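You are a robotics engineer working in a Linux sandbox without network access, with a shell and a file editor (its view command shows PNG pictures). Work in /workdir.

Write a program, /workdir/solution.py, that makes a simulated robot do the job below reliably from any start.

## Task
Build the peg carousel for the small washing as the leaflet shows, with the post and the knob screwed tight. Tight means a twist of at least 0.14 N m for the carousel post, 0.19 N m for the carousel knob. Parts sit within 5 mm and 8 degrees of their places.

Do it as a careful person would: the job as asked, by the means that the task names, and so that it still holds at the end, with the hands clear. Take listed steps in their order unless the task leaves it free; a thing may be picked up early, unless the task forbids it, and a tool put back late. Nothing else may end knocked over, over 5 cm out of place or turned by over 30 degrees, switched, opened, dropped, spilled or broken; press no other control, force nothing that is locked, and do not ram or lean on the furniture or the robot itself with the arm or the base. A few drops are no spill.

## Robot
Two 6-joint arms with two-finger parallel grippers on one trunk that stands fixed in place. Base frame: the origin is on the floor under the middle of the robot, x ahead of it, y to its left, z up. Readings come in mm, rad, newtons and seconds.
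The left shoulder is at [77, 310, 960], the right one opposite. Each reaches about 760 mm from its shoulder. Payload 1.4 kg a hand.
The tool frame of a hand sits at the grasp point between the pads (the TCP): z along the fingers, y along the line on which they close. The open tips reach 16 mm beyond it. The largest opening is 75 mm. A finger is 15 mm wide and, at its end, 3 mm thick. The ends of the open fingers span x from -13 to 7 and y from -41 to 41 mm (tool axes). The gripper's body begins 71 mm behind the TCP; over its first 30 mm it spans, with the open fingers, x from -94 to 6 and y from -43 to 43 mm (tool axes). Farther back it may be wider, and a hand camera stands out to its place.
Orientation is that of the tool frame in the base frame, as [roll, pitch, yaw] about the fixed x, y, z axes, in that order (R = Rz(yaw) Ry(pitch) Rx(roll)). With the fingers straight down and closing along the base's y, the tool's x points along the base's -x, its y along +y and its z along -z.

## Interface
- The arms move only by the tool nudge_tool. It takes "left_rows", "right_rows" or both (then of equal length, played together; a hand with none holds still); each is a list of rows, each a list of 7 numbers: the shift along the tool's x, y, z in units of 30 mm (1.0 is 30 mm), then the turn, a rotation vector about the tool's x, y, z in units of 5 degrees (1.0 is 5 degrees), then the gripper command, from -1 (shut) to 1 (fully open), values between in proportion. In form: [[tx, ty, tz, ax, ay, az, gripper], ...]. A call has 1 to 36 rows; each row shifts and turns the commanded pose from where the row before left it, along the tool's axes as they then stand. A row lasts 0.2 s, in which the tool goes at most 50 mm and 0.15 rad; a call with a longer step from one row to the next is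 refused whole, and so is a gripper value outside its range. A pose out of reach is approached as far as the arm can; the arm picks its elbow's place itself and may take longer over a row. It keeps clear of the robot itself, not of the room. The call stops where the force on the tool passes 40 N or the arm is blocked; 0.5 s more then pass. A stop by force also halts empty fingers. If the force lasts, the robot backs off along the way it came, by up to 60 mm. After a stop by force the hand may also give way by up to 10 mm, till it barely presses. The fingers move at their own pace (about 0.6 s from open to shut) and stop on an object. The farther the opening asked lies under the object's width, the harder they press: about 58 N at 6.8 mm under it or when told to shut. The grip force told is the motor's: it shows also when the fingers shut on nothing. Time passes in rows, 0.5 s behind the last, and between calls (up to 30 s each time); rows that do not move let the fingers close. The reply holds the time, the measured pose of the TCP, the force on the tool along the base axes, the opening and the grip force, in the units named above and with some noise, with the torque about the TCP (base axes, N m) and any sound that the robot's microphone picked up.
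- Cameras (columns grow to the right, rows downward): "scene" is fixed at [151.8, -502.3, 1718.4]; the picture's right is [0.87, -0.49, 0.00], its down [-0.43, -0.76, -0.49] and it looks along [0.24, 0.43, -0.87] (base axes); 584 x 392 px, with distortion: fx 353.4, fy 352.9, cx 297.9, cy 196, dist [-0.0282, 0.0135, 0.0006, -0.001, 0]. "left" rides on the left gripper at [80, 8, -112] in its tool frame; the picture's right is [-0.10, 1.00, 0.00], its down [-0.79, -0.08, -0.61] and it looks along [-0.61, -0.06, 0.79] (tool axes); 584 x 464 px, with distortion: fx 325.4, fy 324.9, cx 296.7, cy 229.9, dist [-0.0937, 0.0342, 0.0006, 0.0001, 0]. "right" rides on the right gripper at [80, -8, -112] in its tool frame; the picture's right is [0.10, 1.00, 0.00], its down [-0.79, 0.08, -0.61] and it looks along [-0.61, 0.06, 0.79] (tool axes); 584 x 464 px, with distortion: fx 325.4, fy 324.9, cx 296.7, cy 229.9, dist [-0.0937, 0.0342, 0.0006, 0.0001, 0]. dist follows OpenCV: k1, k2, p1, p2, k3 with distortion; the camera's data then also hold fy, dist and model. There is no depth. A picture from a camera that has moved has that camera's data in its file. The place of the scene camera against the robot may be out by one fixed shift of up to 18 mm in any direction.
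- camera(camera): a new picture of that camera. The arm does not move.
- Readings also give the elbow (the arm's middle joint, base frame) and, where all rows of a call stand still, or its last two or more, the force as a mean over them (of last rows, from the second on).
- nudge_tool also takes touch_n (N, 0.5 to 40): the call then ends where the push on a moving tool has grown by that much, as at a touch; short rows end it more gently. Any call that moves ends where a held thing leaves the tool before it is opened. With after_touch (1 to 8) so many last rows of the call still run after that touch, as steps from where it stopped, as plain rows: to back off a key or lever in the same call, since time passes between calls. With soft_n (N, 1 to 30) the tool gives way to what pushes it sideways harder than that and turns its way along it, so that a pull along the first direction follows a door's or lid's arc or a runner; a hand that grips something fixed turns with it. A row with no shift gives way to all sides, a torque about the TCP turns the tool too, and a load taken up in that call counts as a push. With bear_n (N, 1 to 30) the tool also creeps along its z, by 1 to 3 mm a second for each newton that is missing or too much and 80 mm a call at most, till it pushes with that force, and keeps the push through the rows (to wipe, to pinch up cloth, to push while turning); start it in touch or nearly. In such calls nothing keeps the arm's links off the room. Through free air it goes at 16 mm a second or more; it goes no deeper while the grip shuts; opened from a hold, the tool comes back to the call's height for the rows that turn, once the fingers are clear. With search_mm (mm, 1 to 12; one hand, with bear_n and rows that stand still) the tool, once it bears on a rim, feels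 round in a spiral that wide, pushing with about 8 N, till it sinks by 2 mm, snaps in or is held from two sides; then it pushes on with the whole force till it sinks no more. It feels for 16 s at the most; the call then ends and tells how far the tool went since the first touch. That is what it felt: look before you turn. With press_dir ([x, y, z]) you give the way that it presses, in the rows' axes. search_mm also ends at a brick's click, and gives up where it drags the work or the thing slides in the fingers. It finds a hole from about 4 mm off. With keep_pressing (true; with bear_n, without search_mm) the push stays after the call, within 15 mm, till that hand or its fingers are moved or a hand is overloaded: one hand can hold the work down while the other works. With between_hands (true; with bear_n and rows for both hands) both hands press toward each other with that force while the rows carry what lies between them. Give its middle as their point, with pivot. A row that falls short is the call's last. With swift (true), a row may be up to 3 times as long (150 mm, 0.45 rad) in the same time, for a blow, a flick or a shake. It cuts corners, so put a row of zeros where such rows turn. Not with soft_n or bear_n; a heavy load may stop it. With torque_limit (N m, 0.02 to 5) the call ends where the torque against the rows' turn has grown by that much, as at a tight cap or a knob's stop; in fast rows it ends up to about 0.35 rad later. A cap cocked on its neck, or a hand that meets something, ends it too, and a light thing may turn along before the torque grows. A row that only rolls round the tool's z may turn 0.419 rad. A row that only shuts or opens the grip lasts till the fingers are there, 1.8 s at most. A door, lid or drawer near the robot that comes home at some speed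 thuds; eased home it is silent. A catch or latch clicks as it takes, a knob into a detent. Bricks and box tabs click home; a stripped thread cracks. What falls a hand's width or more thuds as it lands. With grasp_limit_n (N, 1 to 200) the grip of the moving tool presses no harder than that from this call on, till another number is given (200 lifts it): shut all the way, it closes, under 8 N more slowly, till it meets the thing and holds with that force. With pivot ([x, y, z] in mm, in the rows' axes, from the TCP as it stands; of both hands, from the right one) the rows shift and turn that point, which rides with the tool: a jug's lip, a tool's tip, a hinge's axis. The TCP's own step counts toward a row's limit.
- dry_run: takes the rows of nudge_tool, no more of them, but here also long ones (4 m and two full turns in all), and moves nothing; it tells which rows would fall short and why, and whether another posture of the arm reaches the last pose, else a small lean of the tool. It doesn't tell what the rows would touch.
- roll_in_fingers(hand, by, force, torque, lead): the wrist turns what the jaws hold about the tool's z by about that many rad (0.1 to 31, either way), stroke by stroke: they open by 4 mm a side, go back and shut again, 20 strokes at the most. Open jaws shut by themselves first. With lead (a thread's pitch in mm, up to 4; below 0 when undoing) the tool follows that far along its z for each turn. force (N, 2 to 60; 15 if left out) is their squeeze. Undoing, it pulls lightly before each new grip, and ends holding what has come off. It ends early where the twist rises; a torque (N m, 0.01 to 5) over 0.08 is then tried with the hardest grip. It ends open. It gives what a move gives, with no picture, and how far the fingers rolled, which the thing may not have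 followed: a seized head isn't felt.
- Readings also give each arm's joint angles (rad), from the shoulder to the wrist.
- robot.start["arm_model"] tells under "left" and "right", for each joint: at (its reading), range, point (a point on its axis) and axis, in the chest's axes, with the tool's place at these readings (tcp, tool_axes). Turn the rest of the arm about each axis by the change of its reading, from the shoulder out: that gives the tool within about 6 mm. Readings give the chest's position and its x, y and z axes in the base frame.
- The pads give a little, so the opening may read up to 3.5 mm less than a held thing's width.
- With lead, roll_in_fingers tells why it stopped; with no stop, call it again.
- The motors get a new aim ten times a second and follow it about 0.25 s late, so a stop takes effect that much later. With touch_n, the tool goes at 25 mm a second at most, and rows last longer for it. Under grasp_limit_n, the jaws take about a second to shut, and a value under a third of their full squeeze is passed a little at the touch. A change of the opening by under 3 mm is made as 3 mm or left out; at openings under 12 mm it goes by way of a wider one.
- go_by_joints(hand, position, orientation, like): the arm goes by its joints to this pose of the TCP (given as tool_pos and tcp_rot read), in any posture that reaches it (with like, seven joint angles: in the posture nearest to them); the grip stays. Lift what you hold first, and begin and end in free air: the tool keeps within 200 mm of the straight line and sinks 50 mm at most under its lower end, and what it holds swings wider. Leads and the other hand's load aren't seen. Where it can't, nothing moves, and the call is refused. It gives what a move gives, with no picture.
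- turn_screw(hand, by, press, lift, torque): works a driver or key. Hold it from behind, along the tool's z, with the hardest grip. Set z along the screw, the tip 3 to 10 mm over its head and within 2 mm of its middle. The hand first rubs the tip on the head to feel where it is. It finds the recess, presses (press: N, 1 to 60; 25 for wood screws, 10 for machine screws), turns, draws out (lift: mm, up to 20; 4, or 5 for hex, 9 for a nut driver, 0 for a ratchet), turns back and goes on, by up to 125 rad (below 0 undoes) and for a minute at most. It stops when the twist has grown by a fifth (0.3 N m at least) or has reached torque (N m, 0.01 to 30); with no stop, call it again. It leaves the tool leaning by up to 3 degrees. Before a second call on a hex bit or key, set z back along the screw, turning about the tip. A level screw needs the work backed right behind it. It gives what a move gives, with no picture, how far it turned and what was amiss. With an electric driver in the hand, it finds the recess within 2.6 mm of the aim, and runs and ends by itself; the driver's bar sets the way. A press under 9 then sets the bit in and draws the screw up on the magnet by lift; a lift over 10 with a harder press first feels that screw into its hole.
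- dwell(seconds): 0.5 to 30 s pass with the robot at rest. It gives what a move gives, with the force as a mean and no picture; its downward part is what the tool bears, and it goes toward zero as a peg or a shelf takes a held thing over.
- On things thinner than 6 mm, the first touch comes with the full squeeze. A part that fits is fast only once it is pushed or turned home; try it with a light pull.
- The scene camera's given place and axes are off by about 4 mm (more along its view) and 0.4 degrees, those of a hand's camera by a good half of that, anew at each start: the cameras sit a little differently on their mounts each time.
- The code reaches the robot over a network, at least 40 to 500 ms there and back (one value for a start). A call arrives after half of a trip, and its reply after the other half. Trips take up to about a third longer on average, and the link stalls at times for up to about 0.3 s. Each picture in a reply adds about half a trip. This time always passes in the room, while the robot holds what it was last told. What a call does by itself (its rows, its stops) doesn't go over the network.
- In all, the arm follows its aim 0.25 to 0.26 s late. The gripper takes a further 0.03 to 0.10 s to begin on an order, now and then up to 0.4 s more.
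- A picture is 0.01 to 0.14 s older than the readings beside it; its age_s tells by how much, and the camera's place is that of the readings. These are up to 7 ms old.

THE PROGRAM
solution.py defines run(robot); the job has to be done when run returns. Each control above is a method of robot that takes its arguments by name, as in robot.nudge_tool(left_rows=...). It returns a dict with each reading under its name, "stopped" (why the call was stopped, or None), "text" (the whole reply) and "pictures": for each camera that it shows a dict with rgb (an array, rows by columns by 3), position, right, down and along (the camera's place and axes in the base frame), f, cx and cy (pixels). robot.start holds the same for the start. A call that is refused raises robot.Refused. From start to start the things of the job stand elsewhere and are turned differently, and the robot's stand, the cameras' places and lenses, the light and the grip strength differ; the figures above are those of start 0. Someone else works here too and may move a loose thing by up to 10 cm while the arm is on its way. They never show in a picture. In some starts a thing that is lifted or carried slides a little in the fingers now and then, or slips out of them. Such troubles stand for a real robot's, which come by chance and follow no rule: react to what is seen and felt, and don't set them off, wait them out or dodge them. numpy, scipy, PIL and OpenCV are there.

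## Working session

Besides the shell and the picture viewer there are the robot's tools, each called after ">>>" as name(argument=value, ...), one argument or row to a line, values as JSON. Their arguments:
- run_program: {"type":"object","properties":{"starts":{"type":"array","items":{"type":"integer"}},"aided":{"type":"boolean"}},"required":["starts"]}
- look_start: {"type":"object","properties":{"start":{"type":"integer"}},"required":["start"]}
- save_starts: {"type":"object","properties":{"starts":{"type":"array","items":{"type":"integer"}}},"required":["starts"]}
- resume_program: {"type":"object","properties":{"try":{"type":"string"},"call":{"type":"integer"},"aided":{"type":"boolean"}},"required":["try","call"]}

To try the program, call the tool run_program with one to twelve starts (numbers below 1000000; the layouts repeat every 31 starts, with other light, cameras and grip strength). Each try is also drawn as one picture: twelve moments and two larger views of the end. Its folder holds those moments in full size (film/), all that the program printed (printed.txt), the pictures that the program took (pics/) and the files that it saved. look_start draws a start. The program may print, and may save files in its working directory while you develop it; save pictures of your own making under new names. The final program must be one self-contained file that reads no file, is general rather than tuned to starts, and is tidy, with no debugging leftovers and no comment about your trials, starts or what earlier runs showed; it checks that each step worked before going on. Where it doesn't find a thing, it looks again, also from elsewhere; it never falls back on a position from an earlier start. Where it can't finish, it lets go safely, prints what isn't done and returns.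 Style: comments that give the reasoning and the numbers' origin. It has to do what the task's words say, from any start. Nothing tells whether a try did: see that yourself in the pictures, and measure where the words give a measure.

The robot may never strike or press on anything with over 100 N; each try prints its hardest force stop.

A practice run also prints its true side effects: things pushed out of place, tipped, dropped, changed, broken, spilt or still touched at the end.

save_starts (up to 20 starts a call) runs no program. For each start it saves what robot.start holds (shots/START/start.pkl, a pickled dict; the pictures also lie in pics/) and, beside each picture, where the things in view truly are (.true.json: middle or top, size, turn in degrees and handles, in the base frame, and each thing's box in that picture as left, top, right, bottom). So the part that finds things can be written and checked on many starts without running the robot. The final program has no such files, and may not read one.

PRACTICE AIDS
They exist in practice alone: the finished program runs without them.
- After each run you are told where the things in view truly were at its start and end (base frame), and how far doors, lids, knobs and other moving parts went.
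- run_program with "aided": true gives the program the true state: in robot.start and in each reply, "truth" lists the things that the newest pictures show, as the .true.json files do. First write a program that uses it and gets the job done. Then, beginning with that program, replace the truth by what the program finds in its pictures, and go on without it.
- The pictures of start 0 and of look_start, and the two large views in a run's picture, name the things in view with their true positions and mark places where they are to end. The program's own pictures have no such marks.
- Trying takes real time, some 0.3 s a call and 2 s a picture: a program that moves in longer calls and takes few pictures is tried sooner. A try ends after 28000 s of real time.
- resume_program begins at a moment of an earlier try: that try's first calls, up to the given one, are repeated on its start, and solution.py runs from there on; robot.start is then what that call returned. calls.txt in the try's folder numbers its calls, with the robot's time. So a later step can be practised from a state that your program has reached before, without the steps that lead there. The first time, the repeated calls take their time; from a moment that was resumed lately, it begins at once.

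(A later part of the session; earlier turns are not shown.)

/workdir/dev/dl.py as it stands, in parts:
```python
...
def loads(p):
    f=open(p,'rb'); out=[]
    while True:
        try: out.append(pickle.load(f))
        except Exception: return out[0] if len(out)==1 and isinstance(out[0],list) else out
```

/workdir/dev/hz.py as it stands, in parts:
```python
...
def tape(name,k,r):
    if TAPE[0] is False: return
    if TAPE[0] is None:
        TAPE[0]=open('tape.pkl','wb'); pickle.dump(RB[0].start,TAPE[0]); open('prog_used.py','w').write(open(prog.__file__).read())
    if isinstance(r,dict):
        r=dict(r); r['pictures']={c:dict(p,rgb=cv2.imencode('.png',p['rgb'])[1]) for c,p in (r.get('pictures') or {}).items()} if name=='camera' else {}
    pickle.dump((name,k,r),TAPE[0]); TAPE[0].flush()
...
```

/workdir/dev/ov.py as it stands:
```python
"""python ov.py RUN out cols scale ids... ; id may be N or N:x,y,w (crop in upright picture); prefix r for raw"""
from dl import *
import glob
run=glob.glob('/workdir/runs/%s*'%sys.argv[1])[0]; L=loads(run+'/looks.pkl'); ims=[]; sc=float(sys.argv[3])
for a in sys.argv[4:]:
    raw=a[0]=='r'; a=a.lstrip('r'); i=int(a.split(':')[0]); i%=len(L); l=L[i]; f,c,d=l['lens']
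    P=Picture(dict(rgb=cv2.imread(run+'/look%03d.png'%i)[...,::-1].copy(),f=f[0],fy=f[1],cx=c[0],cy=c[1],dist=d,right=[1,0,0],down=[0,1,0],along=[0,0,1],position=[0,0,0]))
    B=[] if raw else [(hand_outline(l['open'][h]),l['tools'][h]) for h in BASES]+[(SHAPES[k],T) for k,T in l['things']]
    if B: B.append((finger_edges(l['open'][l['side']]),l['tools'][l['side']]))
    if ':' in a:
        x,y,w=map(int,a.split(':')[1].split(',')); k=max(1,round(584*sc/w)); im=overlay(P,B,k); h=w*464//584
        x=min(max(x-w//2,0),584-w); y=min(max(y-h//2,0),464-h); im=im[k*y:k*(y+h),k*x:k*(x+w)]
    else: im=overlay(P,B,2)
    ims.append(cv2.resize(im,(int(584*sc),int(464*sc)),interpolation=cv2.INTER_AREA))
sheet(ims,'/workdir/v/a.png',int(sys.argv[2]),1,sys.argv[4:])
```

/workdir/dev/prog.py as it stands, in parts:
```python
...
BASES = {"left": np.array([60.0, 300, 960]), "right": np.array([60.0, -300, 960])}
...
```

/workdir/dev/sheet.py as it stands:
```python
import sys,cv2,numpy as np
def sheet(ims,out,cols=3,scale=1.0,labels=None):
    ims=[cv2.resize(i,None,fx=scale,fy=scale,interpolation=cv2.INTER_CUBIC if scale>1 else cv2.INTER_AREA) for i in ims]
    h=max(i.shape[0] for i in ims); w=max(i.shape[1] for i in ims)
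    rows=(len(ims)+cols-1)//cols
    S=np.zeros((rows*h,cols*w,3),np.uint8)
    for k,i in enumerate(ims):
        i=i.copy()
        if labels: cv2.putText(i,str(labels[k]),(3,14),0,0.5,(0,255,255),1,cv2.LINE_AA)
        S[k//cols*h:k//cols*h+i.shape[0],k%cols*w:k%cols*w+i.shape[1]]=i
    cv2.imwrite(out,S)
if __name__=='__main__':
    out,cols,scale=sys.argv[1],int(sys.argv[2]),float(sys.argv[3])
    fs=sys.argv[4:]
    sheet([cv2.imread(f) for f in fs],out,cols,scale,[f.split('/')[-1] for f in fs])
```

```bash
cd /workdir/dev; cat src/g_moves.py
```

```text
# --------------------------------------------------------------------------- taking and fitting

# For each round part: the width that is gripped, the height (on the part) of the fingers' lowest
# corner, and how far beyond the TCP the pads meet the part's axis.
ROUND_GRIPS = {"foot": (6.2, 24.8, 12.5), "post": (14, 162, 2), "hub": (24, 29, 8), "disc": (36, 4.5, 12),
               "knob": (34, 3, 9), "peg": (21, 48.5, 10)}
# For each part: how far it is drawn up to come free, how high over its seat it can be carried in, and
# how high over its seat the close fit begins.
HEIGHTS = {"foot": (5, 5, 0), "dish": (30, 30, 4), "post": (55, 22, 2), "hub": (25, 72, 52), "arm": (35, 36, 22),
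           "disc": (20, 34, 10), "knob": (25, 22, 2), "peg": (38, 62, 50)}
HOLDER_DEPTHS = {"post": 40, "peg": 23.8}  # these stand in holders on their tray
BACK = at(z=-32)  # so far a hand stays back along its fingers before it takes and after it lets go
DISH_SLANT = 24.4  # its wall goes out by 10 mm in 22 mm


def round_grip(kind, heading, pitch, depth=None):
    _, floor, usual = ROUND_GRIPS[kind]
    depth = depth or usual
    height = floor + (16 - depth) * np.cos(pitch * DEG) + 6 * abs(np.sin(pitch * DEG))
    return at(z=height) @ pointing(heading, pitch) @ at(z=-depth)


class Grasp:
    """A hand's pose T in a part's frame, the width that it meets there and how wide it opens for it.

    Where the hand can only get there leaning, it comes at the pose first; the pads then turn the part true.
    """

    def __init__(self, T, width, cost, first=None):
        self.T, self.width, self.cost, self.opening = T, width, cost, width + 16
        self.first = T if first is None else first


def grasps(kind, lying):
    """The ways to take a part. Steep hands see more and hang their camera higher."""
    found = []
    if kind == "arm" and lying:  # across the bar's height; the fingers' lowest corner stays 1 mm over the floor
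        for side, heading, x, pitch in itertools.product((-90, 90), (0, 180), (-10, 22), range(-50, 51, 10)):
            depth = 16 - (5.5 - 6.5 * abs(np.sin(pitch * DEG))) / np.cos(pitch * DEG)
            found.append(Grasp(at(x, 0, 28.3) @ turn(x=side) @ pointing(heading, pitch) @ at(z=-depth), 11.4, abs(pitch)))
    elif kind == "arm":
        for heading, x, pitch, lean in itertools.product((0, 180), (-15, 10), range(-20, 51, 10), (0, -6, 6, -12, 12)):
            T = at(x, 0, 28) @ pointing(heading, pitch) @ at(z=-8)
            found.append(Grasp(T, 9.7, abs(pitch) + 5 * abs(lean) + x / 5, at(z=28) @ turn(x=lean) @ at(z=-28) @ T))
    elif kind == "dish":
        for pitch, heading, s in itertools.product(range(0, 61, 10), range(0, 360, 15), (-1, 1)):
            T = at(yaw=heading) @ at(0, s * 61.5, 15.5) @ turn(x=-s * DISH_SLANT) @ pointing(0, pitch) @ at(z=-11)
            found.append(Grasp(T, 2.9, pitch))
    elif lying:  # slanting, so that the hand is over the table before and over the part after
        for pitch, heading in itertools.product(range(-70, 71, 10), range(0, 360, 90)):
            found.append(Grasp(round_grip(kind, heading, pitch, 11.5), ROUND_GRIPS[kind][0], abs(pitch)))
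    else:
        for pitch, heading in itertools.product(range(0, 61, 10), range(0, 360, 15)):
            found.append(Grasp(round_grip(kind, heading, pitch), ROUND_GRIPS[kind][0], pitch))
    return found


def strain(hand, poses, spare=0.04):
    """A cost that grows towards the joints' ends, infinite out of reach: the worst of some tool poses (or arrays)."""
    q = hand.world.rough_joints(hand.side, np.array(poses))
    room = hand.world.joint_room(hand.side, q)
    cost = 2 / np.maximum(room, 0.04) + 8 * q[..., 5] ** 2 + 15 * q[..., 4] ** 2 + 40 * np.maximum(1.1 - q[..., 2], 0) ** 2
    return np.where(room > spare, cost, np.inf).max(0)


class Target:
    """Where a part is to go: a seat in a parent's frame (the base frame for None), once the hub is spun so far."""

    def __init__(self, world, parent, seat, spin=0, cost=0):
        self.parent, self.seat, self.spin, self.cost = parent, seat, spin, cost
        self.T = seat if parent is None else world.spun(parent, spin) @ seat


class Mover:
    """Takes parts and fits them onto or into others."""

    def __init__(self, robot):
        self.rig = Rig(robot)
        self.world, self.hands = self.rig.world, self.rig.hands
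        self.failures = 0

    def whim(self, shape=None):
        """An extra cost by chance that grows with each failure of a step, so that another way is tried."""
        return self.rig.random.uniform(0, 25 * self.failures, shape)

    def costs(self, hand, things, targets):
        """For each thing: its grasps, and the cost of carrying it to each of targets with each of them."""
        lift, drop, _ = HEIGHTS[things[0].kind]
        putting = {}
        for thing in things:
            ways = cached(grasps, thing.kind, thing.lies())
            if thing.lies() not in putting:
                T = np.array(targets)[:, None] @ np.array([grasp.T for grasp in ways])
                putting[thing.lies()] = strain(hand, (T, T @ BACK, at(z=drop) @ T)) + [grasp.cost for grasp in ways]
            T = thing.T @ np.array([grasp.first for grasp in ways])
            yield thing, ways, putting[thing.lies()] + strain(hand, (T, T @ BACK, at(z=lift) @ T))

    def plan(self, things, targets, ignore=()):
        """The easiest (hand, thing, grasp, target) that is in reach and clear at both ends; None if there is none."""
        lift, drop, _ = HEIGHTS[things[0].kind]
        options, rooms, known = [], {}, {}
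        for hand in self.hands.values():
            for thing, ways, costs in self.costs(hand, things, [target.T for target in targets]):
                costs = costs + [[target.cost] for target in targets] + self.whim(costs.shape)
                options += [(costs[k, g], hand, thing, ways[g], targets[k]) for k, g in np.argwhere(costs < np.inf)]

        def clear(hand, grasp, place):
            """Whether the hand has room at a thing or a target."""
            if (hand, grasp, place) not in known:
                taking = isinstance(place, Thing)
                T, height = (place.T @ grasp.first, lift) if taking else (raised(place.T, 3) @ grasp.T, drop)
                if (hand, place) not in rooms:
                    rooms[hand, place] = Room(hand, [*ignore, *([place] if taking else things)], (), 0 if taking else place.spin)
                local = cached(hand_balls, round(grasp.opening))
                known[hand, grasp, place] = all(rooms[hand, place].clearance(hand.joints(P), local) > 0.5
                                                for P in (T, T @ BACK, raised(T, height / 2), raised(T, height)))
            return known[hand, grasp, place]

        for cost, hand, thing, grasp, target in sorted(options, key=lambda o: o[0]):
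            if clear(hand, grasp, thing) and clear(hand, grasp, target):
                note("plan", cost, hand.side, thing.kind, "grasp", grasp.cost, "spin", target.spin, len(known))
                return hand, thing, grasp, target
            if len(known) > 4000:  # each check takes some ms
                break
        return None

    def park(self, hand):
        """Takes a hand out of the other's way, to its own side."""
        s = 1 if hand.side == "left" else -1
        T = pose(pointing(s * 35, 15)[:3, :3], (260, s * 480, 1020))
        if apart(hand.tool(), T) > 40:
            hand.travel(T, None if hand.held else 75)

    def make_way(self, hand):
        """Parks the other hand; this one goes first where it is in the way of that."""
        try:
            self.park(hand.other)
        except NoWay:
            self.park(hand)
            self.park(hand.other)

    def go(self, hand, T, opening=None, berth=300):
        """Travels to T. The other hand is parked first if it is within berth of that place or blocks the way."""
        if np.linalg.norm(hand.other.tool()[:3, 3] - T[:3, 3]) > berth:
            with contextlib.suppress(NoWay):
                return hand.travel(T, opening)
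        self.make_way(hand)
        hand.travel(T, opening)

    def approach(self, hand, thing, grasp):
        """Brings the open fingers round a thing, looking twice on the way."""
        self.go(hand, thing.T @ grasp.first @ BACK, grasp.opening)
        self.rig.look([hand], thing)
        seen = thing.sight
        if seen:
            hand.arrive(thing.T @ grasp.first @ at(z=-20), onward=hand.tool()[:3, 2])
            self.rig.look([hand], thing)
        if not seen or thing.doubted:
            thing.doubted = not thing.fitted
            raise Trouble(f"the {thing.kind} isn't where it was")
        if hand.slide(thing.T @ grasp.first, 7):
            raise Trouble("the hand met something")

    def grip(self, hand, thing, grasp):
        self.approach(hand, thing, grasp)
        hand.set_opening(0)
        if abs(hand.reading("opening") - grasp.width + 1) > 3.2:
            thing.doubted = True
            raise Trouble(f"the fingers missed the {thing.kind}")
        hand.width, hand.home = grasp.width, inv(self.world.one("peg tray").T) @ thing.T
        thing.T = thing.T @ grasp.first @ inv(grasp.T)
        self.world.take(thing, hand.side, spread(0.7, 1.5))

    def take(self, hand, thing, grasp):
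        self.grip(hand, thing, grasp)
        hand.slide(raised(hand.tool(), HEIGHTS[thing.kind][0]), 7)
        self.world.loosen([thing], spread(0.5, 1.5), np.eye(4))
        self.look_at_load(hand, [hand])
        note("in hand", to_step(grasp.T @ thing.T) / [1, 1, 1, DEG, DEG, DEG])

    def look_at_load(self, hand, eyes, *focus):
        if not hand.holds():
            raise Trouble(f"the {hand.held.kind} slipped out of the fingers")
        return self.rig.look(eyes, *focus)

    def let_go(self, hand):
        hand.set_opening(hand.width + 16)
        hand.slide(hand.tool() @ BACK)

    def set_down(self, hand, T):
        """Puts what a hand holds down at a rest pose."""
        thing, lift = hand.held, HEIGHTS[hand.held.kind][0]
        self.go(hand, raised(T, lift + 5) @ inv(thing.T))
        for _ in range(2):
            self.look_at_load(hand, [hand])
            hand.arrive(raised(T, lift - 8) @ inv(thing.T), thing.T[:3, 3])
        hand.slide(T @ inv(thing.T), 5, touch_n=8)
        self.leave(hand, T)

    def leave(self, hand, T):
        """Lets go of a part that rests at T."""
        thing = hand.held
        self.world.reset(thing, T, spread([2, 2, 0.5], [1.5, 1.5, 3 if thing.kind in YAW_SIGMA or tilt_of(T) > 45 else 0.01]))
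        self.let_go(hand)
        self.rig.look([hand], thing)
        thing.doubted = not thing.sight

    def give_back(self, hand):
        """Puts what a hand holds back where it was; failing that, at a free place that the hand gets to."""
        thing, tray = hand.held, self.world.one("peg tray")
        with contextlib.suppress(NoWay):
            if thing.kind not in HOLDER_DEPTHS or tilt_of(hand.home) > 45:
                return self.set_down(hand, tray.T @ hand.home)
            Insertion(self, hand, Target(self.world, tray, hand.home), HEIGHTS[thing.kind][0], HOLDER_DEPTHS[thing.kind]).run()
            return self.leave(hand, tray.T @ hand.home)
        rests = [at(yaw=yaw) @ rest for rest, _ in RESTS[thing.kind] for yaw in range(0, 360, 45)]
        for T in sorted(self.free_places(thing, rests, 60), key=lambda T: strain(hand, [T @ inv(thing.T)]))[:40]:
            q = hand.joints(T @ inv(thing.T))
            if joint_room(q) > 0.02 and Room(hand, (), ()).clearance(q, cached(hand_balls, round(hand.width + 16))) > 0:
                with contextlib.suppress(NoWay):
                    return self.set_down(hand, T)
        raise NoWay(f"the {thing.kind} can't be put down")

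    def views(self, hand, point, distance, pitch, rays=((12, 0), (28, 0))):
        """(cost, tool pose, direction) for the views of a point from about that distance and pitch that are in reach.

        rays tell where in the picture it may show, as angles from the fingers' direction: up (from 35 degrees
        on the gripper is in the way) and to the side.
        """
        mount, radial = self.world.mount(hand.side), bearing(point - BASES[hand.side])
        for turned, tipped, far, (up, side) in itertools.product(range(-105, 106, 15), range(0, 51, 10), (1, 1.25, 1.6, 2.1), rays):
            ray = (turn(y=-up) @ turn(x=side))[:3, 2]
            T = at(*point) @ pointing(radial + turned, tipped) @ at(*-mount[:3, 3] - far * distance * ray)
            cost = strain(hand, [T]) + 0.7 * abs(tipped + up - 20 - pitch) + 70 * far + 0.4 * abs(side)
            if cost < np.inf:
                yield cost + self.whim(), T, T[:3, :3] @ ray

    @staticmethod
    def clear_views(hand, views, room):
        local = hand.outline(75)
        return (view for view in sorted(views, key=lambda v: v[0]) if room.clearance(hand.joints(view[1]), local) > 18)

    @staticmethod
    def take_view(hand, views):
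        for _, T, ray in itertools.islice(views, 5):
            with contextlib.suppress(NoWay):
                if np.abs(to_step(inv(hand.tool()) @ T) * [1, 1, 1, 150, 150, 150]).max() > 10 or hand.asked < 75:
                    hand.travel(T, 75)
                return ray
        raise NoWay("no camera can get a view")

    def watch(self, hand, point, distance, pitch=0, heading=None):
        """Brings a hand's camera to where it sees a point from about that distance, pitch and heading."""
        heading = bearing(point - BASES[hand.side]) if heading is None else heading
        views = [(cost + 0.6 * abs(wrap(bearing(ray) - heading)), T, ray) for cost, T, ray in self.views(hand, point, distance, pitch)]
        self.take_view(hand, self.clear_views(hand, views, Room(hand)))

    def witness(self, hand, poses, points, across):
        """Brings a camera to where it sees these points crosswise to another view, and tells its direction.

        The other hand will work at these poses; the points have to show with it at the first.
        """
        world, other, middle = self.world, hand.other, points.mean(0)
        joints = [other.joints(T) for T in poses]
        links = link_balls(*world.true_chain(other.side, joints[0])[1:])
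        bodies = [(cached(hand_outline, round(other.reading("opening"))), poses[0])]
        bodies += [(t.shape, t.T) for t in world.things if t.fitted]

        def with_sight(cost, T, ray):
            back = inv(T @ world.mount(hand.side))
            hiding = [(shape, back @ P) for shape, P in bodies + [(cached(hand_outline, 75), T)]]
            shown = len(unhidden(apply(back, points), hiding)) / len(points)
            behind_arm = (cdist(np.linspace(inv(back)[:3, 3], middle, 12), links[:, :3]) < links[:, 3]).any()
            return cost + 150 * (1 - shown) + 500 * behind_arm, T, ray

        views = self.views(hand, middle, 190, 40, ((12, 0), (28, 0), (18, -25), (18, 25)))
        views = [(cost + 200 * (across @ ray) ** 2, T, ray) for cost, T, ray in views]
        views = itertools.islice(self.clear_views(hand, views, Room(hand, others=joints + [world.joints[other.side]])), 40)
        return self.take_view(hand, sorted(itertools.starmap(with_sight, views), key=lambda v: v[0]))

    def spin(self, angle):
        """Turns the hub by as much of that angle as one sweep allows: open fingers take a fitted arm round."""
        world, axis = self.world, at(*self.world.one("hub").T[:3, 3])
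        angles = np.linspace(0, angle, 2 + int(abs(angle) / 4))
        turns = np.array([axis @ at(yaw=a) @ inv(axis) for a in angles])
        options = []
        for hand, arm, grasp in itertools.product(self.hands.values(), world.all("arm", fitted=True), cached(grasps, "arm", False)):
            if np.allclose(grasp.first, grasp.T) and not hand.held:
                T = turns @ arm.T @ grasp.T
                costs = np.maximum.accumulate(strain(hand, (T, T @ BACK)))
                options += [(cost + grasp.cost - 2 * abs(angles[k]) + self.whim(), k, hand, arm, grasp) for k, cost in enumerate(costs)
                            if cost < np.inf and (abs(angles[k]) > 20 or k == len(angles) - 1)]
        for _, k, hand, arm, grasp in sorted(options, key=lambda o: o[0])[:600]:
            local = cached(hand_balls, round(grasp.opening))
            if all(Room(hand, [arm], (), angles[i]).clearance(hand.joints(turns[i] @ arm.T @ grasp.T @ back), local) > 2
                   for i in (0, k, k // 2) for back in (np.eye(4), BACK)):
                break
        else:
            raise Trouble("no hand can turn the hub")
        note("spin", angle, angles[k], hand.side)
        self.approach(hand, arm, grasp)
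        hand.set_opening(grasp.width + 5)
        axis = at(*world.one("hub").T[:3, 3])
        hand.glide([axis @ at(yaw=angles[k] * t) @ inv(axis) @ arm.T @ grasp.T for t in eased(k + 3)])
        world.loosen(world.rotor(), spread(0, [0, 0, 2]), axis, at(yaw=angles[k]))
        hand.width = grasp.width
        self.let_go(hand)
        world.shaken(0.5)
        self.rig.look([hand], arm, world.one("hub"))
        note("spun", yaw_of(world.one("hub").T))

    def free_places(self, thing, rests, step):
        """Poses on a grid at which a thing could rest, 12 mm from all else and within the span of the trays."""
        world = self.world
        corners = np.concatenate([apply(t.T, t.shape.corners) for t in world.things if t.kind in TRAYS])
        low, high = corners.min(0)[:2], corners.max(0)[:2]
        bodies = [(t.shape, inv(world.place(t))) for t in world.things if t is not thing]
        for x, y, rest in itertools.product(np.arange(low[0], high[0], step), np.arange(low[1], high[1], step), rests):
            T = at(x, y, world.floor(np.array([x, y, 0]))) @ rest
            points = apply(T, thing.shape.skin[::1 + len(thing.shape.skin) // 60])
            points[:, 2] = np.maximum(points[:, 2], T[2, 3] - rest[2, 3] + 12)  # the floor itself is no obstacle
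            if (points[:, :2] > low).all() and all(
                    shape.beyond(apply(back, points), 12) or shape.distance(apply(back, points)).min() > 12 for shape, back in bodies):
                yield T


class Insertion:
    """Brings the part that a hand holds into its seat, while the other hand's camera watches from the side."""
    # Where it keeps landing on the rim, the pictures err; then the aim goes round by about the fit's play.
    ROUND = 0.7 * np.array([(0, 0), (1, 0), (-1, 0), (0, 1), (0, -1), (0, 0), (0, 0)])  # for the tries after the first

    def __init__(self, mover, hand, target, drop, rim):
        self.mover, self.world, self.hand, self.thing = mover, mover.world, hand, hand.held
        self.parent, self.seat, self.drop, self.rim = target.parent, target.seat, drop, rim
        self.hover = rim + (6 if self.thing.kind == "post" else 3)  # heights are known to 1 mm, the long post's to 2 mm
        self.level = max(rim - 3, 0)  # the way down turns the part a little; at this height it stands true
        self.lead = np.array([TENON_X * (self.thing.kind == "arm"), 0, 0])  # the point that goes in first
        # The post and the foot are plain and soon hidden, so the parts on them stand in for them.
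        self.guides = [self.parent] + [t for t in self.world.carousel() if t.kind in UNMISTAKABLE and t is not self.parent
                                       and self.parent.kind in ("foot", "post")]
        self.aside = np.zeros(2)  # is added to the aim
        self.eyes, self.view = [hand], None  # the best camera first, and the direction of the other hand's view
        self.pictures = []  # the newest

    def over(self, height):
        """The tool pose with the part that high over its seat."""
        return self.parent.T @ raised(self.seat, height) @ at(*self.aside) @ inv(self.thing.T)

    def look(self, eyes):
        """Tells how far the leading point is from its seated place."""
        for hands in (eyes, self.eyes):
            self.pictures = self.mover.look_at_load(self.hand, hands, *self.guides, self.thing)
            if self.thing.sight:
                return apply(inv(self.parent.T @ self.seat) @ self.world.place(self.thing), self.lead) - self.lead
        raise Trouble(f"the {self.thing.kind} can't be made out in the fingers")

    def check_turn(self):
        """A wrong turn of a peg also fits, only worse; the right one leads by 0.1 or more where it shows at all."""
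        merits = self.world.turn_merits(self.pictures[0], self.eyes[0].side, self.mover.rig.openings(), self.thing)
        note("turn", merits)
        if merits.max() > max(merits[np.abs(PEG_TURNS) < 20].max() + 0.07, 0.7):
            self.world.twist(self.thing, PEG_TURNS[merits.argmax()])
            raise Trouble("the peg sits turned in the fingers")

    def new_view(self):
        T, skin = self.over(self.hover), self.thing.shape.skin
        points = apply(T @ self.thing.T, skin[np.argsort(np.linalg.norm(skin - self.lead, axis=1))[:24]])
        across = points.mean(0) - (T @ self.world.mount(self.hand.side))[:3, 3] if self.view is None else self.view
        with contextlib.suppress(NoWay):
            self.view = self.mover.witness(self.hand.other, [T, self.over(self.drop), self.over(0), self.over(0) @ BACK],
                                           points, across / np.linalg.norm(across))
            self.eyes = [self.hand.other, self.hand]
        note("view", self.view)

    def carry_in(self):
        self.mover.go(self.hand, self.over(self.drop), berth=0)
        self.new_view()
        if self.view is None:
            self.mover.park(self.hand.other)
        self.world.loosen([self.thing], spread([1, 0.1, 1], [0.3, 2, 0.3]), np.eye(4))  # it may have slid between the pads
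        self.look(self.eyes)
        if not any(guide.sight for guide in self.guides):
            raise Trouble(f"the place for the {self.thing.kind} can't be made out")
        if self.thing.kind == "peg":
            self.check_turn()

    def align(self):
        """Practises the way down, ending over the rim, till the arm and the pictures agree on it."""
        for count in range(5):
            first = self.hand.arrivals == 0  # it may end 8 mm low
            self.hand.arrive(self.over(self.level), apply(self.thing.T, self.lead), short=self.hover - self.level + 7 * first)
            miss = self.look(self.eyes if count < 2 or self.thing.kind == "post" else self.eyes[-1:])
            if self.thing.kind == "post" and count < 2:  # its own hand's camera looks along it, so it takes two side views
                self.new_view()
                miss = self.look(self.eyes[:1])
            note("hover", miss, "aside", self.aside)
            if np.linalg.norm(miss[:2] - self.aside) < 0.65 and abs(miss[2] - self.hover) < 1.5 and not first:
                return
        if np.linalg.norm(miss - np.r_[self.aside, self.hover]) > 3.5:
            raise Trouble(f"the {self.thing.kind} can't be lined up")

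    def enter(self):
        """Creeps past the rim, and goes on to the seat if it is in. Tells where the part got to.

        Any other move turns some joints back, which shifts a part by up to 5 mm unless its seat guides it.
        """
        self.hand.creep(self.over(self.level), self.hover - self.level, 0.5 if self.rim > 6 else 2 + (self.hover - self.rim) / 3)
        if self.rim > 6:  # a push of 5 mm is about 10 N; the hub rocks by 3 mm under a peg
            self.hand.slide(self.over(self.rim - (7 if self.thing.kind == "peg" else 5)), 3)
            if self.thing.kind == "peg":
                self.world.shaken(0)
        miss = self.look(self.eyes[:1])
        if self.thing.kind == "post":
            self.new_view()
            miss = self.look(self.eyes[:1])
        note("probe", miss, self.hand.reading("contact_force"))
        for push in range(3):
            if 1.5 < miss[2] < self.rim - (4 if push else 2.2):
                self.hand.slide(self.over(-1.5 - push), 5, touch_n=8 + 2 * push)
                miss = self.look(self.eyes[:1])
                note("pushed", miss, self.hand.reading("contact_force"))
        return miss

    def run(self):
        self.carry_in()
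        drift = np.zeros(2)  # how far from its aim the part lands
        for tries, offset in enumerate(self.ROUND):
            self.align()
            miss = self.enter()
            if miss[2] < 1.5 and np.linalg.norm(miss[:2]) < (3.5 if self.rim > 6 else 2.5):
                return
            self.hand.slide(self.over(self.rim + 10), 5)
            drift += 0.4 * (np.clip(miss[:2] - self.aside, -1.5, 1.5) - drift)
            self.aside = offset - drift
            self.world.loosen([self.thing], spread(0.3, [0.1, 1.5, 0.1]), np.eye(4))  # a push turns it between the pads
            self.world.shaken(0.3, 1)
            if tries % 2 and self.thing.kind != "post":
                self.new_view()
                if self.thing.kind == "peg":
                    self.look(self.eyes)
                    self.check_turn()
        raise Trouble(f"the {self.thing.kind} doesn't go in")
```

```bash
cd /workdir/dev; cat win.sh; cat t23.py; ls ../runs/036_start14/*.pkl | xargs -n1 basename | tr '\n' ' '; echo; grep -n "TROUBLE\|=====" ../runs/036_start14/log.txt | cut -c1-150 | tail -32
```

```text
#!/bin/bash
# win.sh RUN a b [width] [grep -v pattern]
awk -F'[][ ]' -v a=$2 -v b=$3 '$2>=a && $2<=b' $(ls -d /workdir/runs/$1* | head -1)/log.txt | grep -v "${5:-ZZZZ}" | cut -c1-${4:-190}
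from dl import *
import glob
run=glob.glob('/workdir/runs/%s*'%sys.argv[1])[0]; T=loads(run+'/tape.pkl'); side=sys.argv[2]; a,b=int(sys.argv[3]),int(sys.argv[4]); L=float(sys.argv[5]) if len(sys.argv)>5 else 0
P0=None
for i in range(a,b+1):
    n,k,r=T[i]
    if not isinstance(r,dict) or side+'_tool_pos' not in r or n=='camera': print(i,n); continue
    P=read_pose(r,side); q=joints_for(side,P)
    if P0 is None: P0=P; q0=q; loc=apply(inv(P0),P0[:3,3]-L*UP)
    s=''
    if n=='go_by_joints':
        C=pose(Rotation.from_euler('xyz',k['orientation']).as_matrix(),k['position']); s='cmd %s %s'%((apply(C,loc)-apply(P0,loc)).round(1),((joints_for(side,C)-q0)/DEG).round(1))
    print(i,n[:5],(apply(P,loc)-apply(P0,loc)).round(1),((q-q0)/DEG).round(1),r[side+'_contact_force'],s,'STOP' if r['stopped'] else '')
ck_00.pkl ck_00f.pkl ck_01.pkl ck_02.pkl ck_02t.pkl ck_03.pkl ck_04.pkl ck_05.pkl ck_06.pkl ck_07.pkl ck_08.pkl ck_09.pkl ck_10.pkl ck_end.pkl looks.pkl tape.pkl 
167:[28 93s] ===== placing the foot
183:[52 155s] ===== fitting the dish
210:[99 208s] ===== fitting the post
217:[110 224s] TROUBLE the post sits so in the fingers that it can't be brought in
220:[114 230s] ===== fitting the post
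221:[114 230s] TROUBLE the post sits so in the fingers that it can't be brought in
250:[162 292s] ===== fitting the post
293:[236 403s] ===== tightening the post
337:[299 545s] ===== fitting the hub
363:[342 596s] ===== fitting the arm
395:[393 652s] ===== fitting the arm
427:[443 710s] ===== fitting the arm
466:[506 796s] ===== fitting the arm
502:[565 878s] ===== fitting the arm
535:[621 960s] ===== fitting the arm
595:[732 1092s] ===== fitting the disc
621:[776 1152s] ===== fitting the knob
660:[776 1152s] TROUBLE no knob is to be found where a hand can take it
662:[779 1160s] ===== fitting the knob
701:[779 1160s] TROUBLE no knob is to be found where a hand can take it
703:[780 1160s] ===== fitting the knob
742:[780 1160s] TROUBLE no knob is to be found where a hand can take it
744:[782 1171s] ===== fitting the knob
783:[782 1171s] TROUBLE no knob is to be found where a hand can take it
793:    if len(TROUBLES)>most or RB[0].t>tmax: raise Trouble('cap')
```

```bash
cd /workdir/dev; grep -n "TROUBLE\|=====" ../runs/036_start34/log.txt | cut -c1-130 | tail -40; python3 t23.py 036_start23 left 924 934 2>&1 | cut -c1-220
```

```text
144:[23 93s] ===== placing the foot
148:[26 109s] TROUBLE the foot isn't where it was
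149:[26 109s] ===== placing the foot
160:[45 146s] ===== fitting the dish
184:[90 215s] ===== fitting the post
226:[160 395s] ===== tightening the post
273:[230 571s] ===== fitting the hub
299:[273 638s] ===== fitting the arm
331:[325 711s] ===== fitting the arm
374:[398 816s] ===== fitting the arm
400:[441 885s] ===== fitting the arm
426:[485 955s] ===== fitting the arm
458:[536 1025s] ===== fitting the arm
484:[579 1090s] ===== fitting the disc
510:[624 1157s] ===== fitting the knob
534:[669 1240s] ===== tightening the knob
620:[788 1497s] ===== fitting the peg
647:[831 1558s] ===== fitting the peg
674:[873 1616s] ===== fitting the peg
703:[918 1685s] ===== fitting the peg
801:[1094 1900s] TROUBLE the peg can't be lined up
803:[1095 1900s] ===== fitting the peg
893:[1275 2100s] TROUBLE the peg doesn't go in
895:[1276 2100s] ===== fitting the peg
988:[1460 2305s] TROUBLE the peg doesn't go in
998:    if len(TROUBLES)>most or RB[0].t>tmax: raise Trouble('cap')
924 nudge [0. 0. 0.] [0. 0. 0. 0. 0. 0.] [-1.0, 1.3, 0.2]  
925 go_by [ -3.1  -3.6 -14.9] [-1.2  1.9  1.4 -3.5  1.2  1.8] [-0.5, -0.4, 1.4] cmd [  0.7  -5.8 -15.9] [-1.4  2.1  1.5 -5.   2.3  2.7] 
926 dwell [ -0.5  -5.4 -15. ] [-1.4  1.9  1.5 -4.5  2.1  2.4] [0.2, 0.6, 1.2]  
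927 camera
928 nudge [ -0.3 -15.8 -30.7] [-2.5  5.6  1.  -7.8  2.1  3.4] [-1.5, 0.6, 0.5]  
929 nudge [  0.8 -16.1 -30.6] [-2.4  5.6  0.9 -8.   2.2  3.4] [-1.0, 1.7, 0.5]  
930 nudge [  1.1 -17.6 -14.2] [-2.5  3.5 -0.6 -4.7  2.2  3.5] [-0.7, 0.9, 0.5]  STOP
931 camera
932 nudge [  0.7 -16.1 -15.2] [-2.4  3.5 -0.5 -4.6  2.2  3.5] [-0.7, 0.9, -0.2]  
933 go_by [  0.6 -16.5 -14.9] [-2.4  3.4 -0.4 -4.8  2.1  3.5] [-1.0, 0.9, -1.4] cmd [  1.1 -17.6 -14.2] [-2.5  3.5 -0.6 -4.7  2.2  3.5] 
934 nudge [ 10.3 225.2 178.8] [ 36.5 -35.5  -9.8  39.9  17.2  31.1] [0.0, 0.5, -1.3]  
```

```bash
cd /workdir/dev; ./win.sh 036_start23 915 960 260 "find \|plan "; cat ../runs/036_start23/printed.txt | cut -c1-200 | tail; python3 - <<'E'
from dl import *
T=loads('/workdir/runs/036_start23/tape.pkl')
n,k,r=T[930]; print(np.array(k['left_rows']).round(2)); print(r['text'][:900])
n,k,r=T[929]; print(r['left_opening'],r['left_grasp_force'])
E
```

```text
[916 1357s] look 241 right fing 0.81/0.0 hub 0.78(c0.5)/0.5 disc 0.65/0.1 dish 0.63/0.9 arm 0.70/0.3 arm 0.71/0.4 arm 0.76/0.4 peg 0.79/0.2 peg* 0.89/0.3
[916 1357s] pushed [-0.59  0.48  0.75] [1.6, -0.3, 1.2]
[920 1360s] look 242 right fing 0.78/0.0 hub 0.78(c0.5)/0.3 disc 0.68/0.1 arm 0.73/0.4 arm 0.78/0.2 arm 0.85/0.6 peg 0.91/1.1 peg 0.89/0.3 arm 0.73/0.1
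[920 1360s] look 243 left arm 0.90/0.8 peg t 0.84/1.2 arm 0.70/0.5 peg 0.83/0.1 peg 0.82/0.1 peg 0.83/0.0
[920 1360s] after True [-0.24 -0.26  0.01  0.05  0.07 -0.4 ]
[920 1360s] CHECKPOINT 14 920
[920 1360s] ===== fitting the peg
[923 1380s] look 244 left peg t 0.82/1.9 peg 0.88(c0.4)/0.2 peg 0.87/0.0 peg 0.81/0.0
[926 1383s] arrive left [-47.  15. 123.  22. -20. -32.] [-1.  1.  1. -1.  1.  1.] [ 0.15 -0.04 -0.13  0.16 -0.34 -0.19] miss [-0.3  0.2 -0.8]
[927 1383s] look 245 left peg t 0.81/2.3 peg 0.85(c0.3)/0.2 peg 0.89/0.1 peg 0.80/0.0
[930 1387s] TEXT ['stops so far: 1, the hardest at 77 N', 'stopped in row 4 (left hand): the force on the tool passed its limit at 77 N (the readings are from after the stop); the commanded pose is now the measured one'] | stopped
[930 1387s] TROUBLE the peg slipped out of the fingers
[931 1387s] look 246 left peg t 0.35/1.0 peg* 0.55(c0.5)/0.9 peg 0.76/3.6 peg 0.50/0.3
[932 1389s] TEXT ['stops so far: 1, the hardest at 77 N'] 
[933 1390s] TEXT ['stops so far: 1, the hardest at 77 N'] 
[934 1397s] TEXT ['stops so far: 1, the hardest at 77 N'] 
[935 1398s] TEXT ['stops so far: 1, the hardest at 77 N'] 
[936 1398s] look 247 left fing 0.93/0.0 disc 0.82/1.0 hub 0.82(c0.0)/0.2 dish 0.94/0.7 arm 0.87/0.2 arm 0.85/0.4 arm 0.91/0.7 arm 0.91/0.5 arm 0.83(c0.0)/0.1 peg 0.84/0.4 arm 0.90/0.2 knob 0.89/0.7 peg 0.82/9.8 post 0.82/0.1 peg 0.85/0.3 arm t 0.75/0.3 peg 0.8
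[936 1398s] ===== fitting the peg
[937 1401s] TEXT ['stops so far: 1, the hardest at 77 N'] 
[938 1407s] TEXT ['stops so far: 1, the hardest at 77 N'] 
[939 1407s] look 248 left peg t 0.36/5.2 peg 0.73/2.4 peg 0.51/1.8 peg 0.89/8.6 peg 0.23/2.0
[940 1408s] TEXT ['stops so far: 1, the hardest at 77 N'] 
[941 1409s] TEXT ['stops so far: 1, the hardest at 77 N'] 
[942 1410s] TEXT ['stops so far: 1, the hardest at 77 N'] 
[942 1410s] arrive left [-41.  41.  83.  36. -20. -32.] [-1.  1. -1.  1.  1.  1.] [ 0.06 -0.    0.06 -0.16 -0.01 -0.18] miss [-0.7 -0.3  0.2]
[943 1410s] look 249 left peg t 0.37/2.4 peg 0.62/6.0 peg 0.88/1.5 peg 0.30/0.4
[944 1412s] TEXT ['stops so far: 1, the hardest at 77 N'] 
[945 1413s] TEXT ['stops so far: 1, the hardest at 77 N'] 
[946 1415s] TEXT ['stops so far: 1, the hardest at 77 N'] 
[947 1415s] look 250 left peg t 0.38/4.1 peg* 0.86(c0.6)/1.0 peg 0.27(c0.6)/3.5
[947 1415s] in hand [ 0.61 -1.32 -1.59 -1.41  0.56 -0.67]
[948 1422s] TEXT ['stops so far: 1, the hardest at 77 N'] 
[949 1429s] TEXT ['stops so far: 1, the hardest at 77 N'] 
[949 1429s] view [ 0.14  0.97 -0.21]
[951 1429s] look 251 right fing 0.85/0.0 dish 0.64/0.8 hub 0.77/0.4 disc 0.66/0.2 arm 0.70/0.2 arm 0.83/0.3 arm 0.82/0.2 arm 0.71/0.1 peg 0.87/0.3 peg* 0.72/0.3
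[951 1429s] look 252 left arm 0.77/0.5 peg* 0.94/0.9
[951 1429s] turn [0.65 0.7  0.61 0.66 0.69 0.81 0.79 0.55 0.7  0.69 0.72 0.82]
[952 1431s] TEXT ['stops so far: 1, the hardest at 77 N'] 
[953 1432s] TEXT ['stops so far: 1, the hardest at 77 N'] 
[954 1433s] TEXT ['stops so far: 1, the hardest at 77 N'] 
[954 1433s] arrive left [-7. 22. 70. 65.  8. 17.] [ 1. -1.  1. -1. -1. -1.] [ 1.11 -1.59  5.2  -4.38 -2.64 -1.81] miss [ 0.  -2.3 12.4]
[956 1433s] look 253 right fing 0.86/0.0 dish 0.64/0.4 hub 0.74/0.1 disc 0.67/0.1 arm 0.73/0.1 arm 0.83/0.1 arm 0.85/0.1 arm 0.68/0.1 peg 0.88/0.0 peg* 0.70/0.6
[956 1433s] look 254 left arm 0.82/0.3 peg* 0.93/0.3
[956 1433s] hover [-0.69 -0.21 59.03] aside [0. 0.]
[957 1435s] TEXT ['stops so far: 1, the hardest at 77 N'] 
[958 1436s] TEXT ['stops so far: 1, the hardest at 77 N'] 
[959 1437s] TEXT ['stops so far: 1, the hardest at 77 N'] 
[959 1437s] arrive left [-7. 22. 70. 65.  8. 17.] [ 1. -1.  1. -1. -1. -1.] [ 0.46 -0.77  2.44 -1.97 -1.31 -0.91] miss [ 0.6 -0.5  5.8]
The post is tight at 0.40 N m.
The knob is tight at 0.28 N m.
fitting the peg: the peg slipped out of the fingers
The carousel is built.
2496s real, 1629s robot, fitted 17
[[-0.03 -0.09 -0.28  0.06  0.12 -0.06 -1.  ]
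 [-0.1  -0.01 -0.19 -0.01  0.   -0.01 -1.  ]
 [-0.1  -0.01 -0.19 -0.01  0.   -0.01 -1.  ]
 [-0.1  -0.01 -0.19 -0.01  0.   -0.01 -1.  ]
 [-0.1  -0.01 -0.19 -0.01  0.   -0.01 -1.  ]
 [-0.1  -0.01 -0.19 -0.01  0.   -0.01 -1.  ]]
time_s: 1386.8
left_tool_pos: [270.2, 9.1, 838.6]
left_tcp_rot: [-3.049, 0.492, 1.719]
left_contact_force: [-0.7, 0.9, 0.5]
left_ft_torque: [-0.01, 0.04, 0.01]
left_opening: 15.1
left_grasp_force: 0.0
left_joint angles: [0.85, 0.286, 0.0, 2.108, 0.372, 1.232, -0.532]
left_elbow: [123.0, 229.2, 1213.0]
right_tool_pos: [270.6, -448.2, 1015.6]
right_tcp_rot: [-3.133, 0.178, 2.545]
right_contact_force: [0.7, -0.8, -0.2]
right_ft_torque: [0.05, -0.04, -0.02]
right_opening: 75.0
right_grasp_force: 0.1
right_joint angles: [-0.606, -0.044, 0.0, 1.71, 1.297, 1.578, -0.009]
right_elbow: [66.8, -304.9, 1224.0]
left joints allow a turn about the tool's z of: [1.571, -2.618]
chest position: [-0.2, -0.1, 959.9]
chest axes: [[1.0, 0.0, 0.0], [0.0, 1.0, 0.0], [0.0, 0.0, 1.0]]
stops so far: 1, the hardest at 77 N
stopped in row 4 (left hand): the force on the tool passed its limit at 77 N (the readings a
20.2 51.8
```

```bash
cd /workdir/dev; python3 ov.py 036_start23 2 1 r245 246 r248 r247 >/dev/null; grep -n "peg\|HOLDER\|SLEEVE" src/b_shapes.py | cut -c1-200
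```

```text
167:PEG_HOLDERS = [at(x, y) for y in (-124.2, -62.2, -0.2) for x in (-95, -33)]  # from their tray's middle
168:POST_HOLDER = at(85, 116)
187:    peg = Shape("yellow", 2).turned([(0, 50), (10.5, 50), (10.5, 61), (8, 64), (0, 64)], faint=(2,))
188:    peg.box(-4.5, 4.5, -4.9, 4.9, 0, 50).box(-6.5, 6.5, -4.9, 4.9, 3, 50).uprights((-6.5, 6.5), 9.8, 4, 48).rect(-4.5, 4.5, 9.8, 0)
192:            peg.line(a, b)
193:    peg_tray, arm_tray = Shape(None, 3), Shape(None, 3)
194:    for tray in (peg_tray, arm_tray):
198:    for T in PEG_HOLDERS:
199:        peg_tray.socket(T, 15.2, 11.8, 2.7, 0, 23.8)
200:    peg_tray.socket(POST_HOLDER, 24.1, 24.1, 2.55, 0, 40)
206:           "disc": disc.cored((30, 2)), "knob": knob.cored((8, 13)), "peg": peg.cored((7, 52), [(-4, 0, 4), (-4, 0, 44)], [(4, 0, 4), (4, 0, 44)]),
207:           "peg tray": peg_tray, "arm tray": arm_tray,
213:SLEEVE = Shape().box(-9, 9, -9, 9, -1, 24)  # stands for a peg's holder before the tray is found
```

View /workdir/v/a.png

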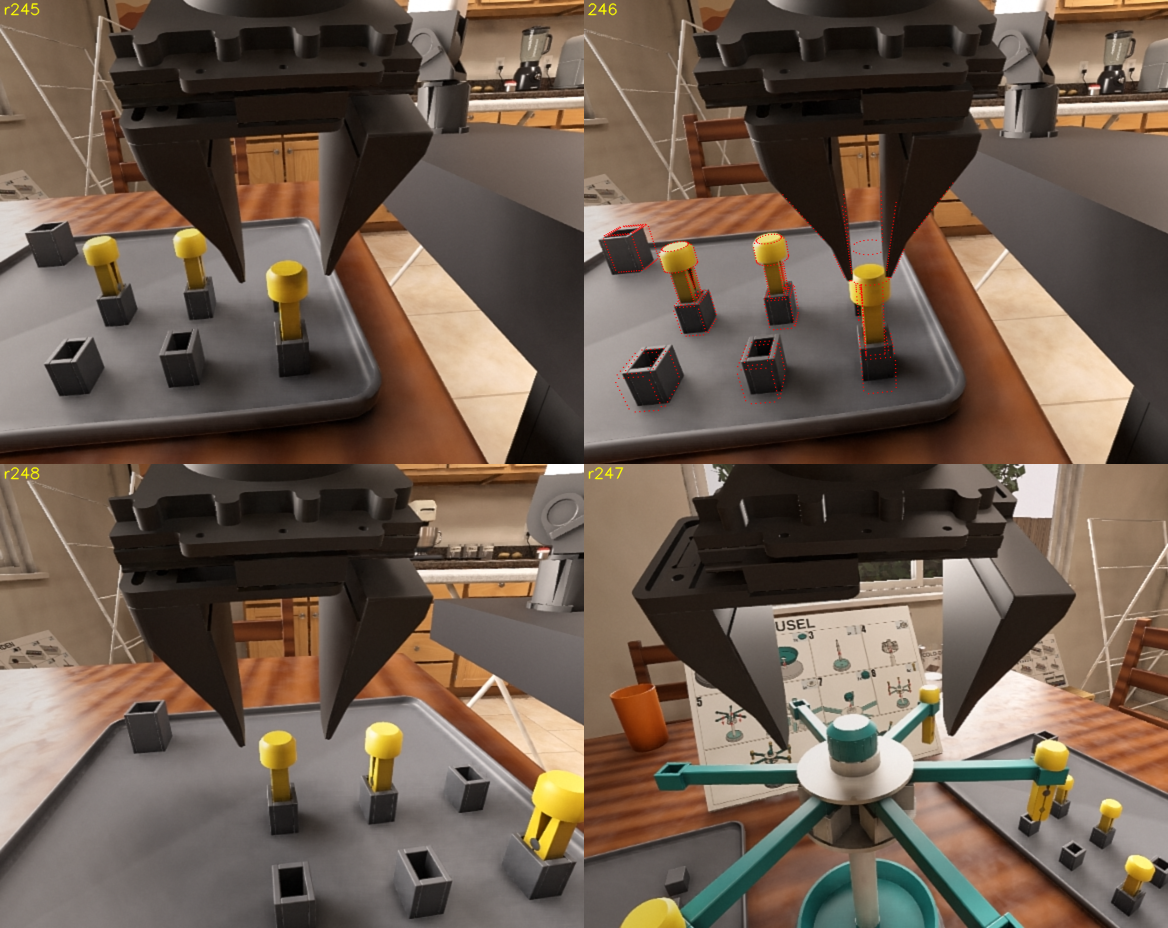

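```bash
cd /workdir/dev; python3 - <<'E'
from dl import *
T=loads('/workdir/runs/036_start23/tape.pkl')
for i in (0,919,920,923,927,931,936,939,947):
    r=T[i] if i==0 else T[i][2]
    print(i,[(t['centre'],t['yaw'],t['tilt']) for t in r.get('truth',[]) if 'peg' in t['name']])
print(set(t['name'] for t in T[0]['truth']))
E
ls /workdir/runs/036_start23 | grep -v "^look\|^ck_"; sed -n 183,203p src/b_shapes.py | cut -c1-220
```

```text
0 [([267.0, -7.0, 793.0], -86.0, 0), ([272.0, -69.0, 793.0], -86.0, 0), ([329.0, -2.0, 793.0], -86.0, 0), ([334.0, -64.0, 793.0], -86.0, 0), ([391.0, 2.0, 793.0], -86.0, 0), ([395.0, -60.0, 793.0], -86.0, 0)]
919 [([267.0, -7.0, 793.0], -86.0, 0), ([430.0, 132.0, 947.0], -51.0, 1), ([261.0, 353.0, 947.0], -52.0, 1), ([334.0, -64.0, 793.0], -86.0, 0), ([292.0, 112.0, 947.0], -112.0, 1), ([395.0, -60.0, 793.0], -86.0, 0)]
920 [([267.0, -7.0, 793.0], -86.0, 0), ([430.0, 132.0, 947.0], -51.0, 1), ([261.0, 353.0, 947.0], -52.0, 1), ([334.0, -64.0, 793.0], -86.0, 0), ([292.0, 112.0, 947.0], -112.0, 1), ([395.0, -60.0, 793.0], -86.0, 0)]
923 [([267.0, -7.0, 793.0], -86.0, 0), ([430.0, 132.0, 947.0], -51.0, 1), ([261.0, 353.0, 947.0], -52.0, 1), ([334.0, -64.0, 793.0], -86.0, 0), ([292.0, 112.0, 947.0], -112.0, 1), ([395.0, -60.0, 793.0], -86.0, 0)]
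927 [([267.0, -7.0, 793.0], -86.0, 0), ([430.0, 132.0, 947.0], -51.0, 1), ([261.0, 353.0, 947.0], -52.0, 1), ([334.0, -64.0, 793.0], -86.0, 0), ([292.0, 112.0, 947.0], -112.0, 1), ([395.0, -60.0, 793.0], -86.0, 0)]
931 [([268.0, -19.0, 793.0], -84.0, 1), ([430.0, 132.0, 947.0], -51.0, 1), ([261.0, 353.0, 947.0], -52.0, 1), ([336.0, -74.0, 793.0], -84.0, 0), ([292.0, 112.0, 947.0], -112.0, 1), ([398.0, -68.0, 793.0], -84.0, 0)]
936 [([268.0, -19.0, 793.0], -84.0, 0), ([430.0, 132.0, 947.0], -51.0, 1), ([261.0, 353.0, 947.0], -52.0, 1), ([336.0, -74.0, 793.0], -84.0, 0), ([292.0, 112.0, 947.0], -112.0, 1), ([398.0, -68.0, 793.0], -84.0, 0)]
939 [([268.0, -19.0, 793.0], -84.0, 0), ([430.0, 132.0, 947.0], -51.0, 1), ([261.0, 353.0, 947.0], -52.0, 1), ([336.0, -74.0, 793.0], -84.0, 0), ([292.0, 112.0, 947.0], -112.0, 1), ([398.0, -68.0, 793.0], -84.0, 0)]
947 [([268.0, -19.0, 793.0], -84.0, 0), ([430.0, 132.0, 947.0], -51.0, 1), ([261.0, 353.0, 947.0], -52.0, 1), ([336.0, -74.0, 793.0], -84.0, 0), ([292.0, 112.0, 947.0], -112.0, 1), ([399.0, -67.0, 829.0], -84.0, 2)]
{'carousel foot', 'clamp disc', 'drip dish', 'carousel arm', 'hanging peg', 'carousel hub'}
calls.txt
film
film.png
log.txt
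pics
printed.txt
prog_used.py
solution.py
tape.pkl
    arm.rect(-48.5, 42.5, 9.7, 22.6, sides=(0, 2)).rect(-63, -48.5, 9.7, 0)
    arm.uprights([-63], 9.7, 0, 34).uprights([-48.5], 9.7, 0, 22.6)
    disc = Shape("pale").turned([(12.7, 0), (41, 0), (41, 3), (18, 3), (18, 13.8), (12.7, 13.8), (12.7, 0)], (6,))
    knob = Shape("teal", 2).turned([(0, 0), (17, 0), (17, 17), (12.1, 21.7), (0, 21.7)])
    peg = Shape("yellow", 2).turned([(0, 50), (10.5, 50), (10.5, 61), (8, 64), (0, 64)], faint=(2,))
    peg.box(-4.5, 4.5, -4.9, 4.9, 0, 50).box(-6.5, 6.5, -4.9, 4.9, 3, 50).uprights((-6.5, 6.5), 9.8, 4, 48).rect(-4.5, 4.5, 9.8, 0)
    for y in (-4.9, 4.9):  # the wide faces show the round spring and the gap over it
        spring = [(2.8 * np.sin(a), y, 27 + 2.8 * np.cos(a)) for a in np.linspace(0.6, 5.7, 5)]
        for a, b in [*itertools.pairwise(spring), ((1, y, 31), (2.1, y, 46)), ((-1, y, 31), (-2.1, y, 46))]:
            peg.line(a, b)
    peg_tray, arm_tray = Shape(None, 3), Shape(None, 3)
    for tray in (peg_tray, arm_tray):
        for s in (-1, 1):
            tray.box(*sorted((s * 127, s * 134)), -169, 169, -6, 10).box(-134, 134, *sorted((s * 162, s * 169)), -6, 10)
        tray.box(-134, 134, -169, 169, -6, -1)
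    for T in PEG_HOLDERS:
        peg_tray.socket(T, 15.2, 11.8, 2.7, 0, 23.8)
    peg_tray.socket(POST_HOLDER, 24.1, 24.1, 2.55, 0, 40)
    for T in ARM_RESTS:
        T = T @ at(EYE_X)
        arm_tray.box(-10, 10, -9.8, 9.8, 0, 20.4, T).rect(-10, 10, 19.6, 20.4, T).uprights((-10, 10), 19.6, 0, 20, T)
```

```bash
cd /workdir/runs; for d in 03[0-6]_*; do echo -n "$d: "; grep -o "hardest at [0-9]* N" $d/log.txt | tail -1 | tr '\n' ' '; grep -c "slipped" $d/log.txt; done | grep -v ": 0$"; cd ../dev; grep -n "slipped" ../runs/03[0-6]*/log.txt | cut -c1-120; python3 - <<'E'
from dl import *; import glob
for d in sorted(glob.glob('/workdir/runs/03[56]_*')):
    T=loads(d+'/tape.pkl')
    g={s:np.median([r[s+'_grasp_force'] for n,k,r in T[1:] if isinstance(r,dict) and r.get(s+'_grasp_force',0)>20] or [0]) for s in BASES}
    print(d[-11:],g)
E
```

```text
032_start9: 1
036_start23: hardest at 77 N 1
../runs/032_start9/log.txt:1800:[1902 2948s] TROUBLE the peg slipped out of the fingers
../runs/036_start23/log.txt:684:[930 1387s] TROUBLE the peg slipped out of the fingers
/035_start0 {'left': np.float64(57.9), 'right': np.float64(58.0)}
035_start12 {'left': np.float64(54.0), 'right': np.float64(54.0)}
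035_start13 {'left': np.float64(56.0), 'right': np.float64(56.0)}
035_start28 {'left': np.float64(60.0), 'right': np.float64(0.0)}
035_start29 {'left': np.float64(58.0), 'right': np.float64(58.0)}
/035_start3 {'left': np.float64(52.0), 'right': np.float64(52.0)}
/035_start7 {'left': np.float64(50.0), 'right': np.float64(50.0)}
/035_start8 {'left': np.float64(53.0), 'right': np.float64(0.0)}
036_start10 {'left': np.float64(52.0), 'right': np.float64(52.0)}
036_start14 {'left': np.float64(57.0), 'right': np.float64(56.95)}
036_start19 {'left': np.float64(51.0), 'right': np.float64(50.95)}
036_start23 {'left': np.float64(52.0), 'right': np.float64(52.0)}
036_start30 {'left': np.float64(58.0), 'right': np.float64(57.9)}
036_start34 {'left': np.float64(52.0), 'right': np.float64(52.0)}
036_start38 {'left': np.float64(50.0), 'right': np.float64(50.0)}
036_start60 {'left': np.float64(58.0), 'right': np.float64(58.0)}
```

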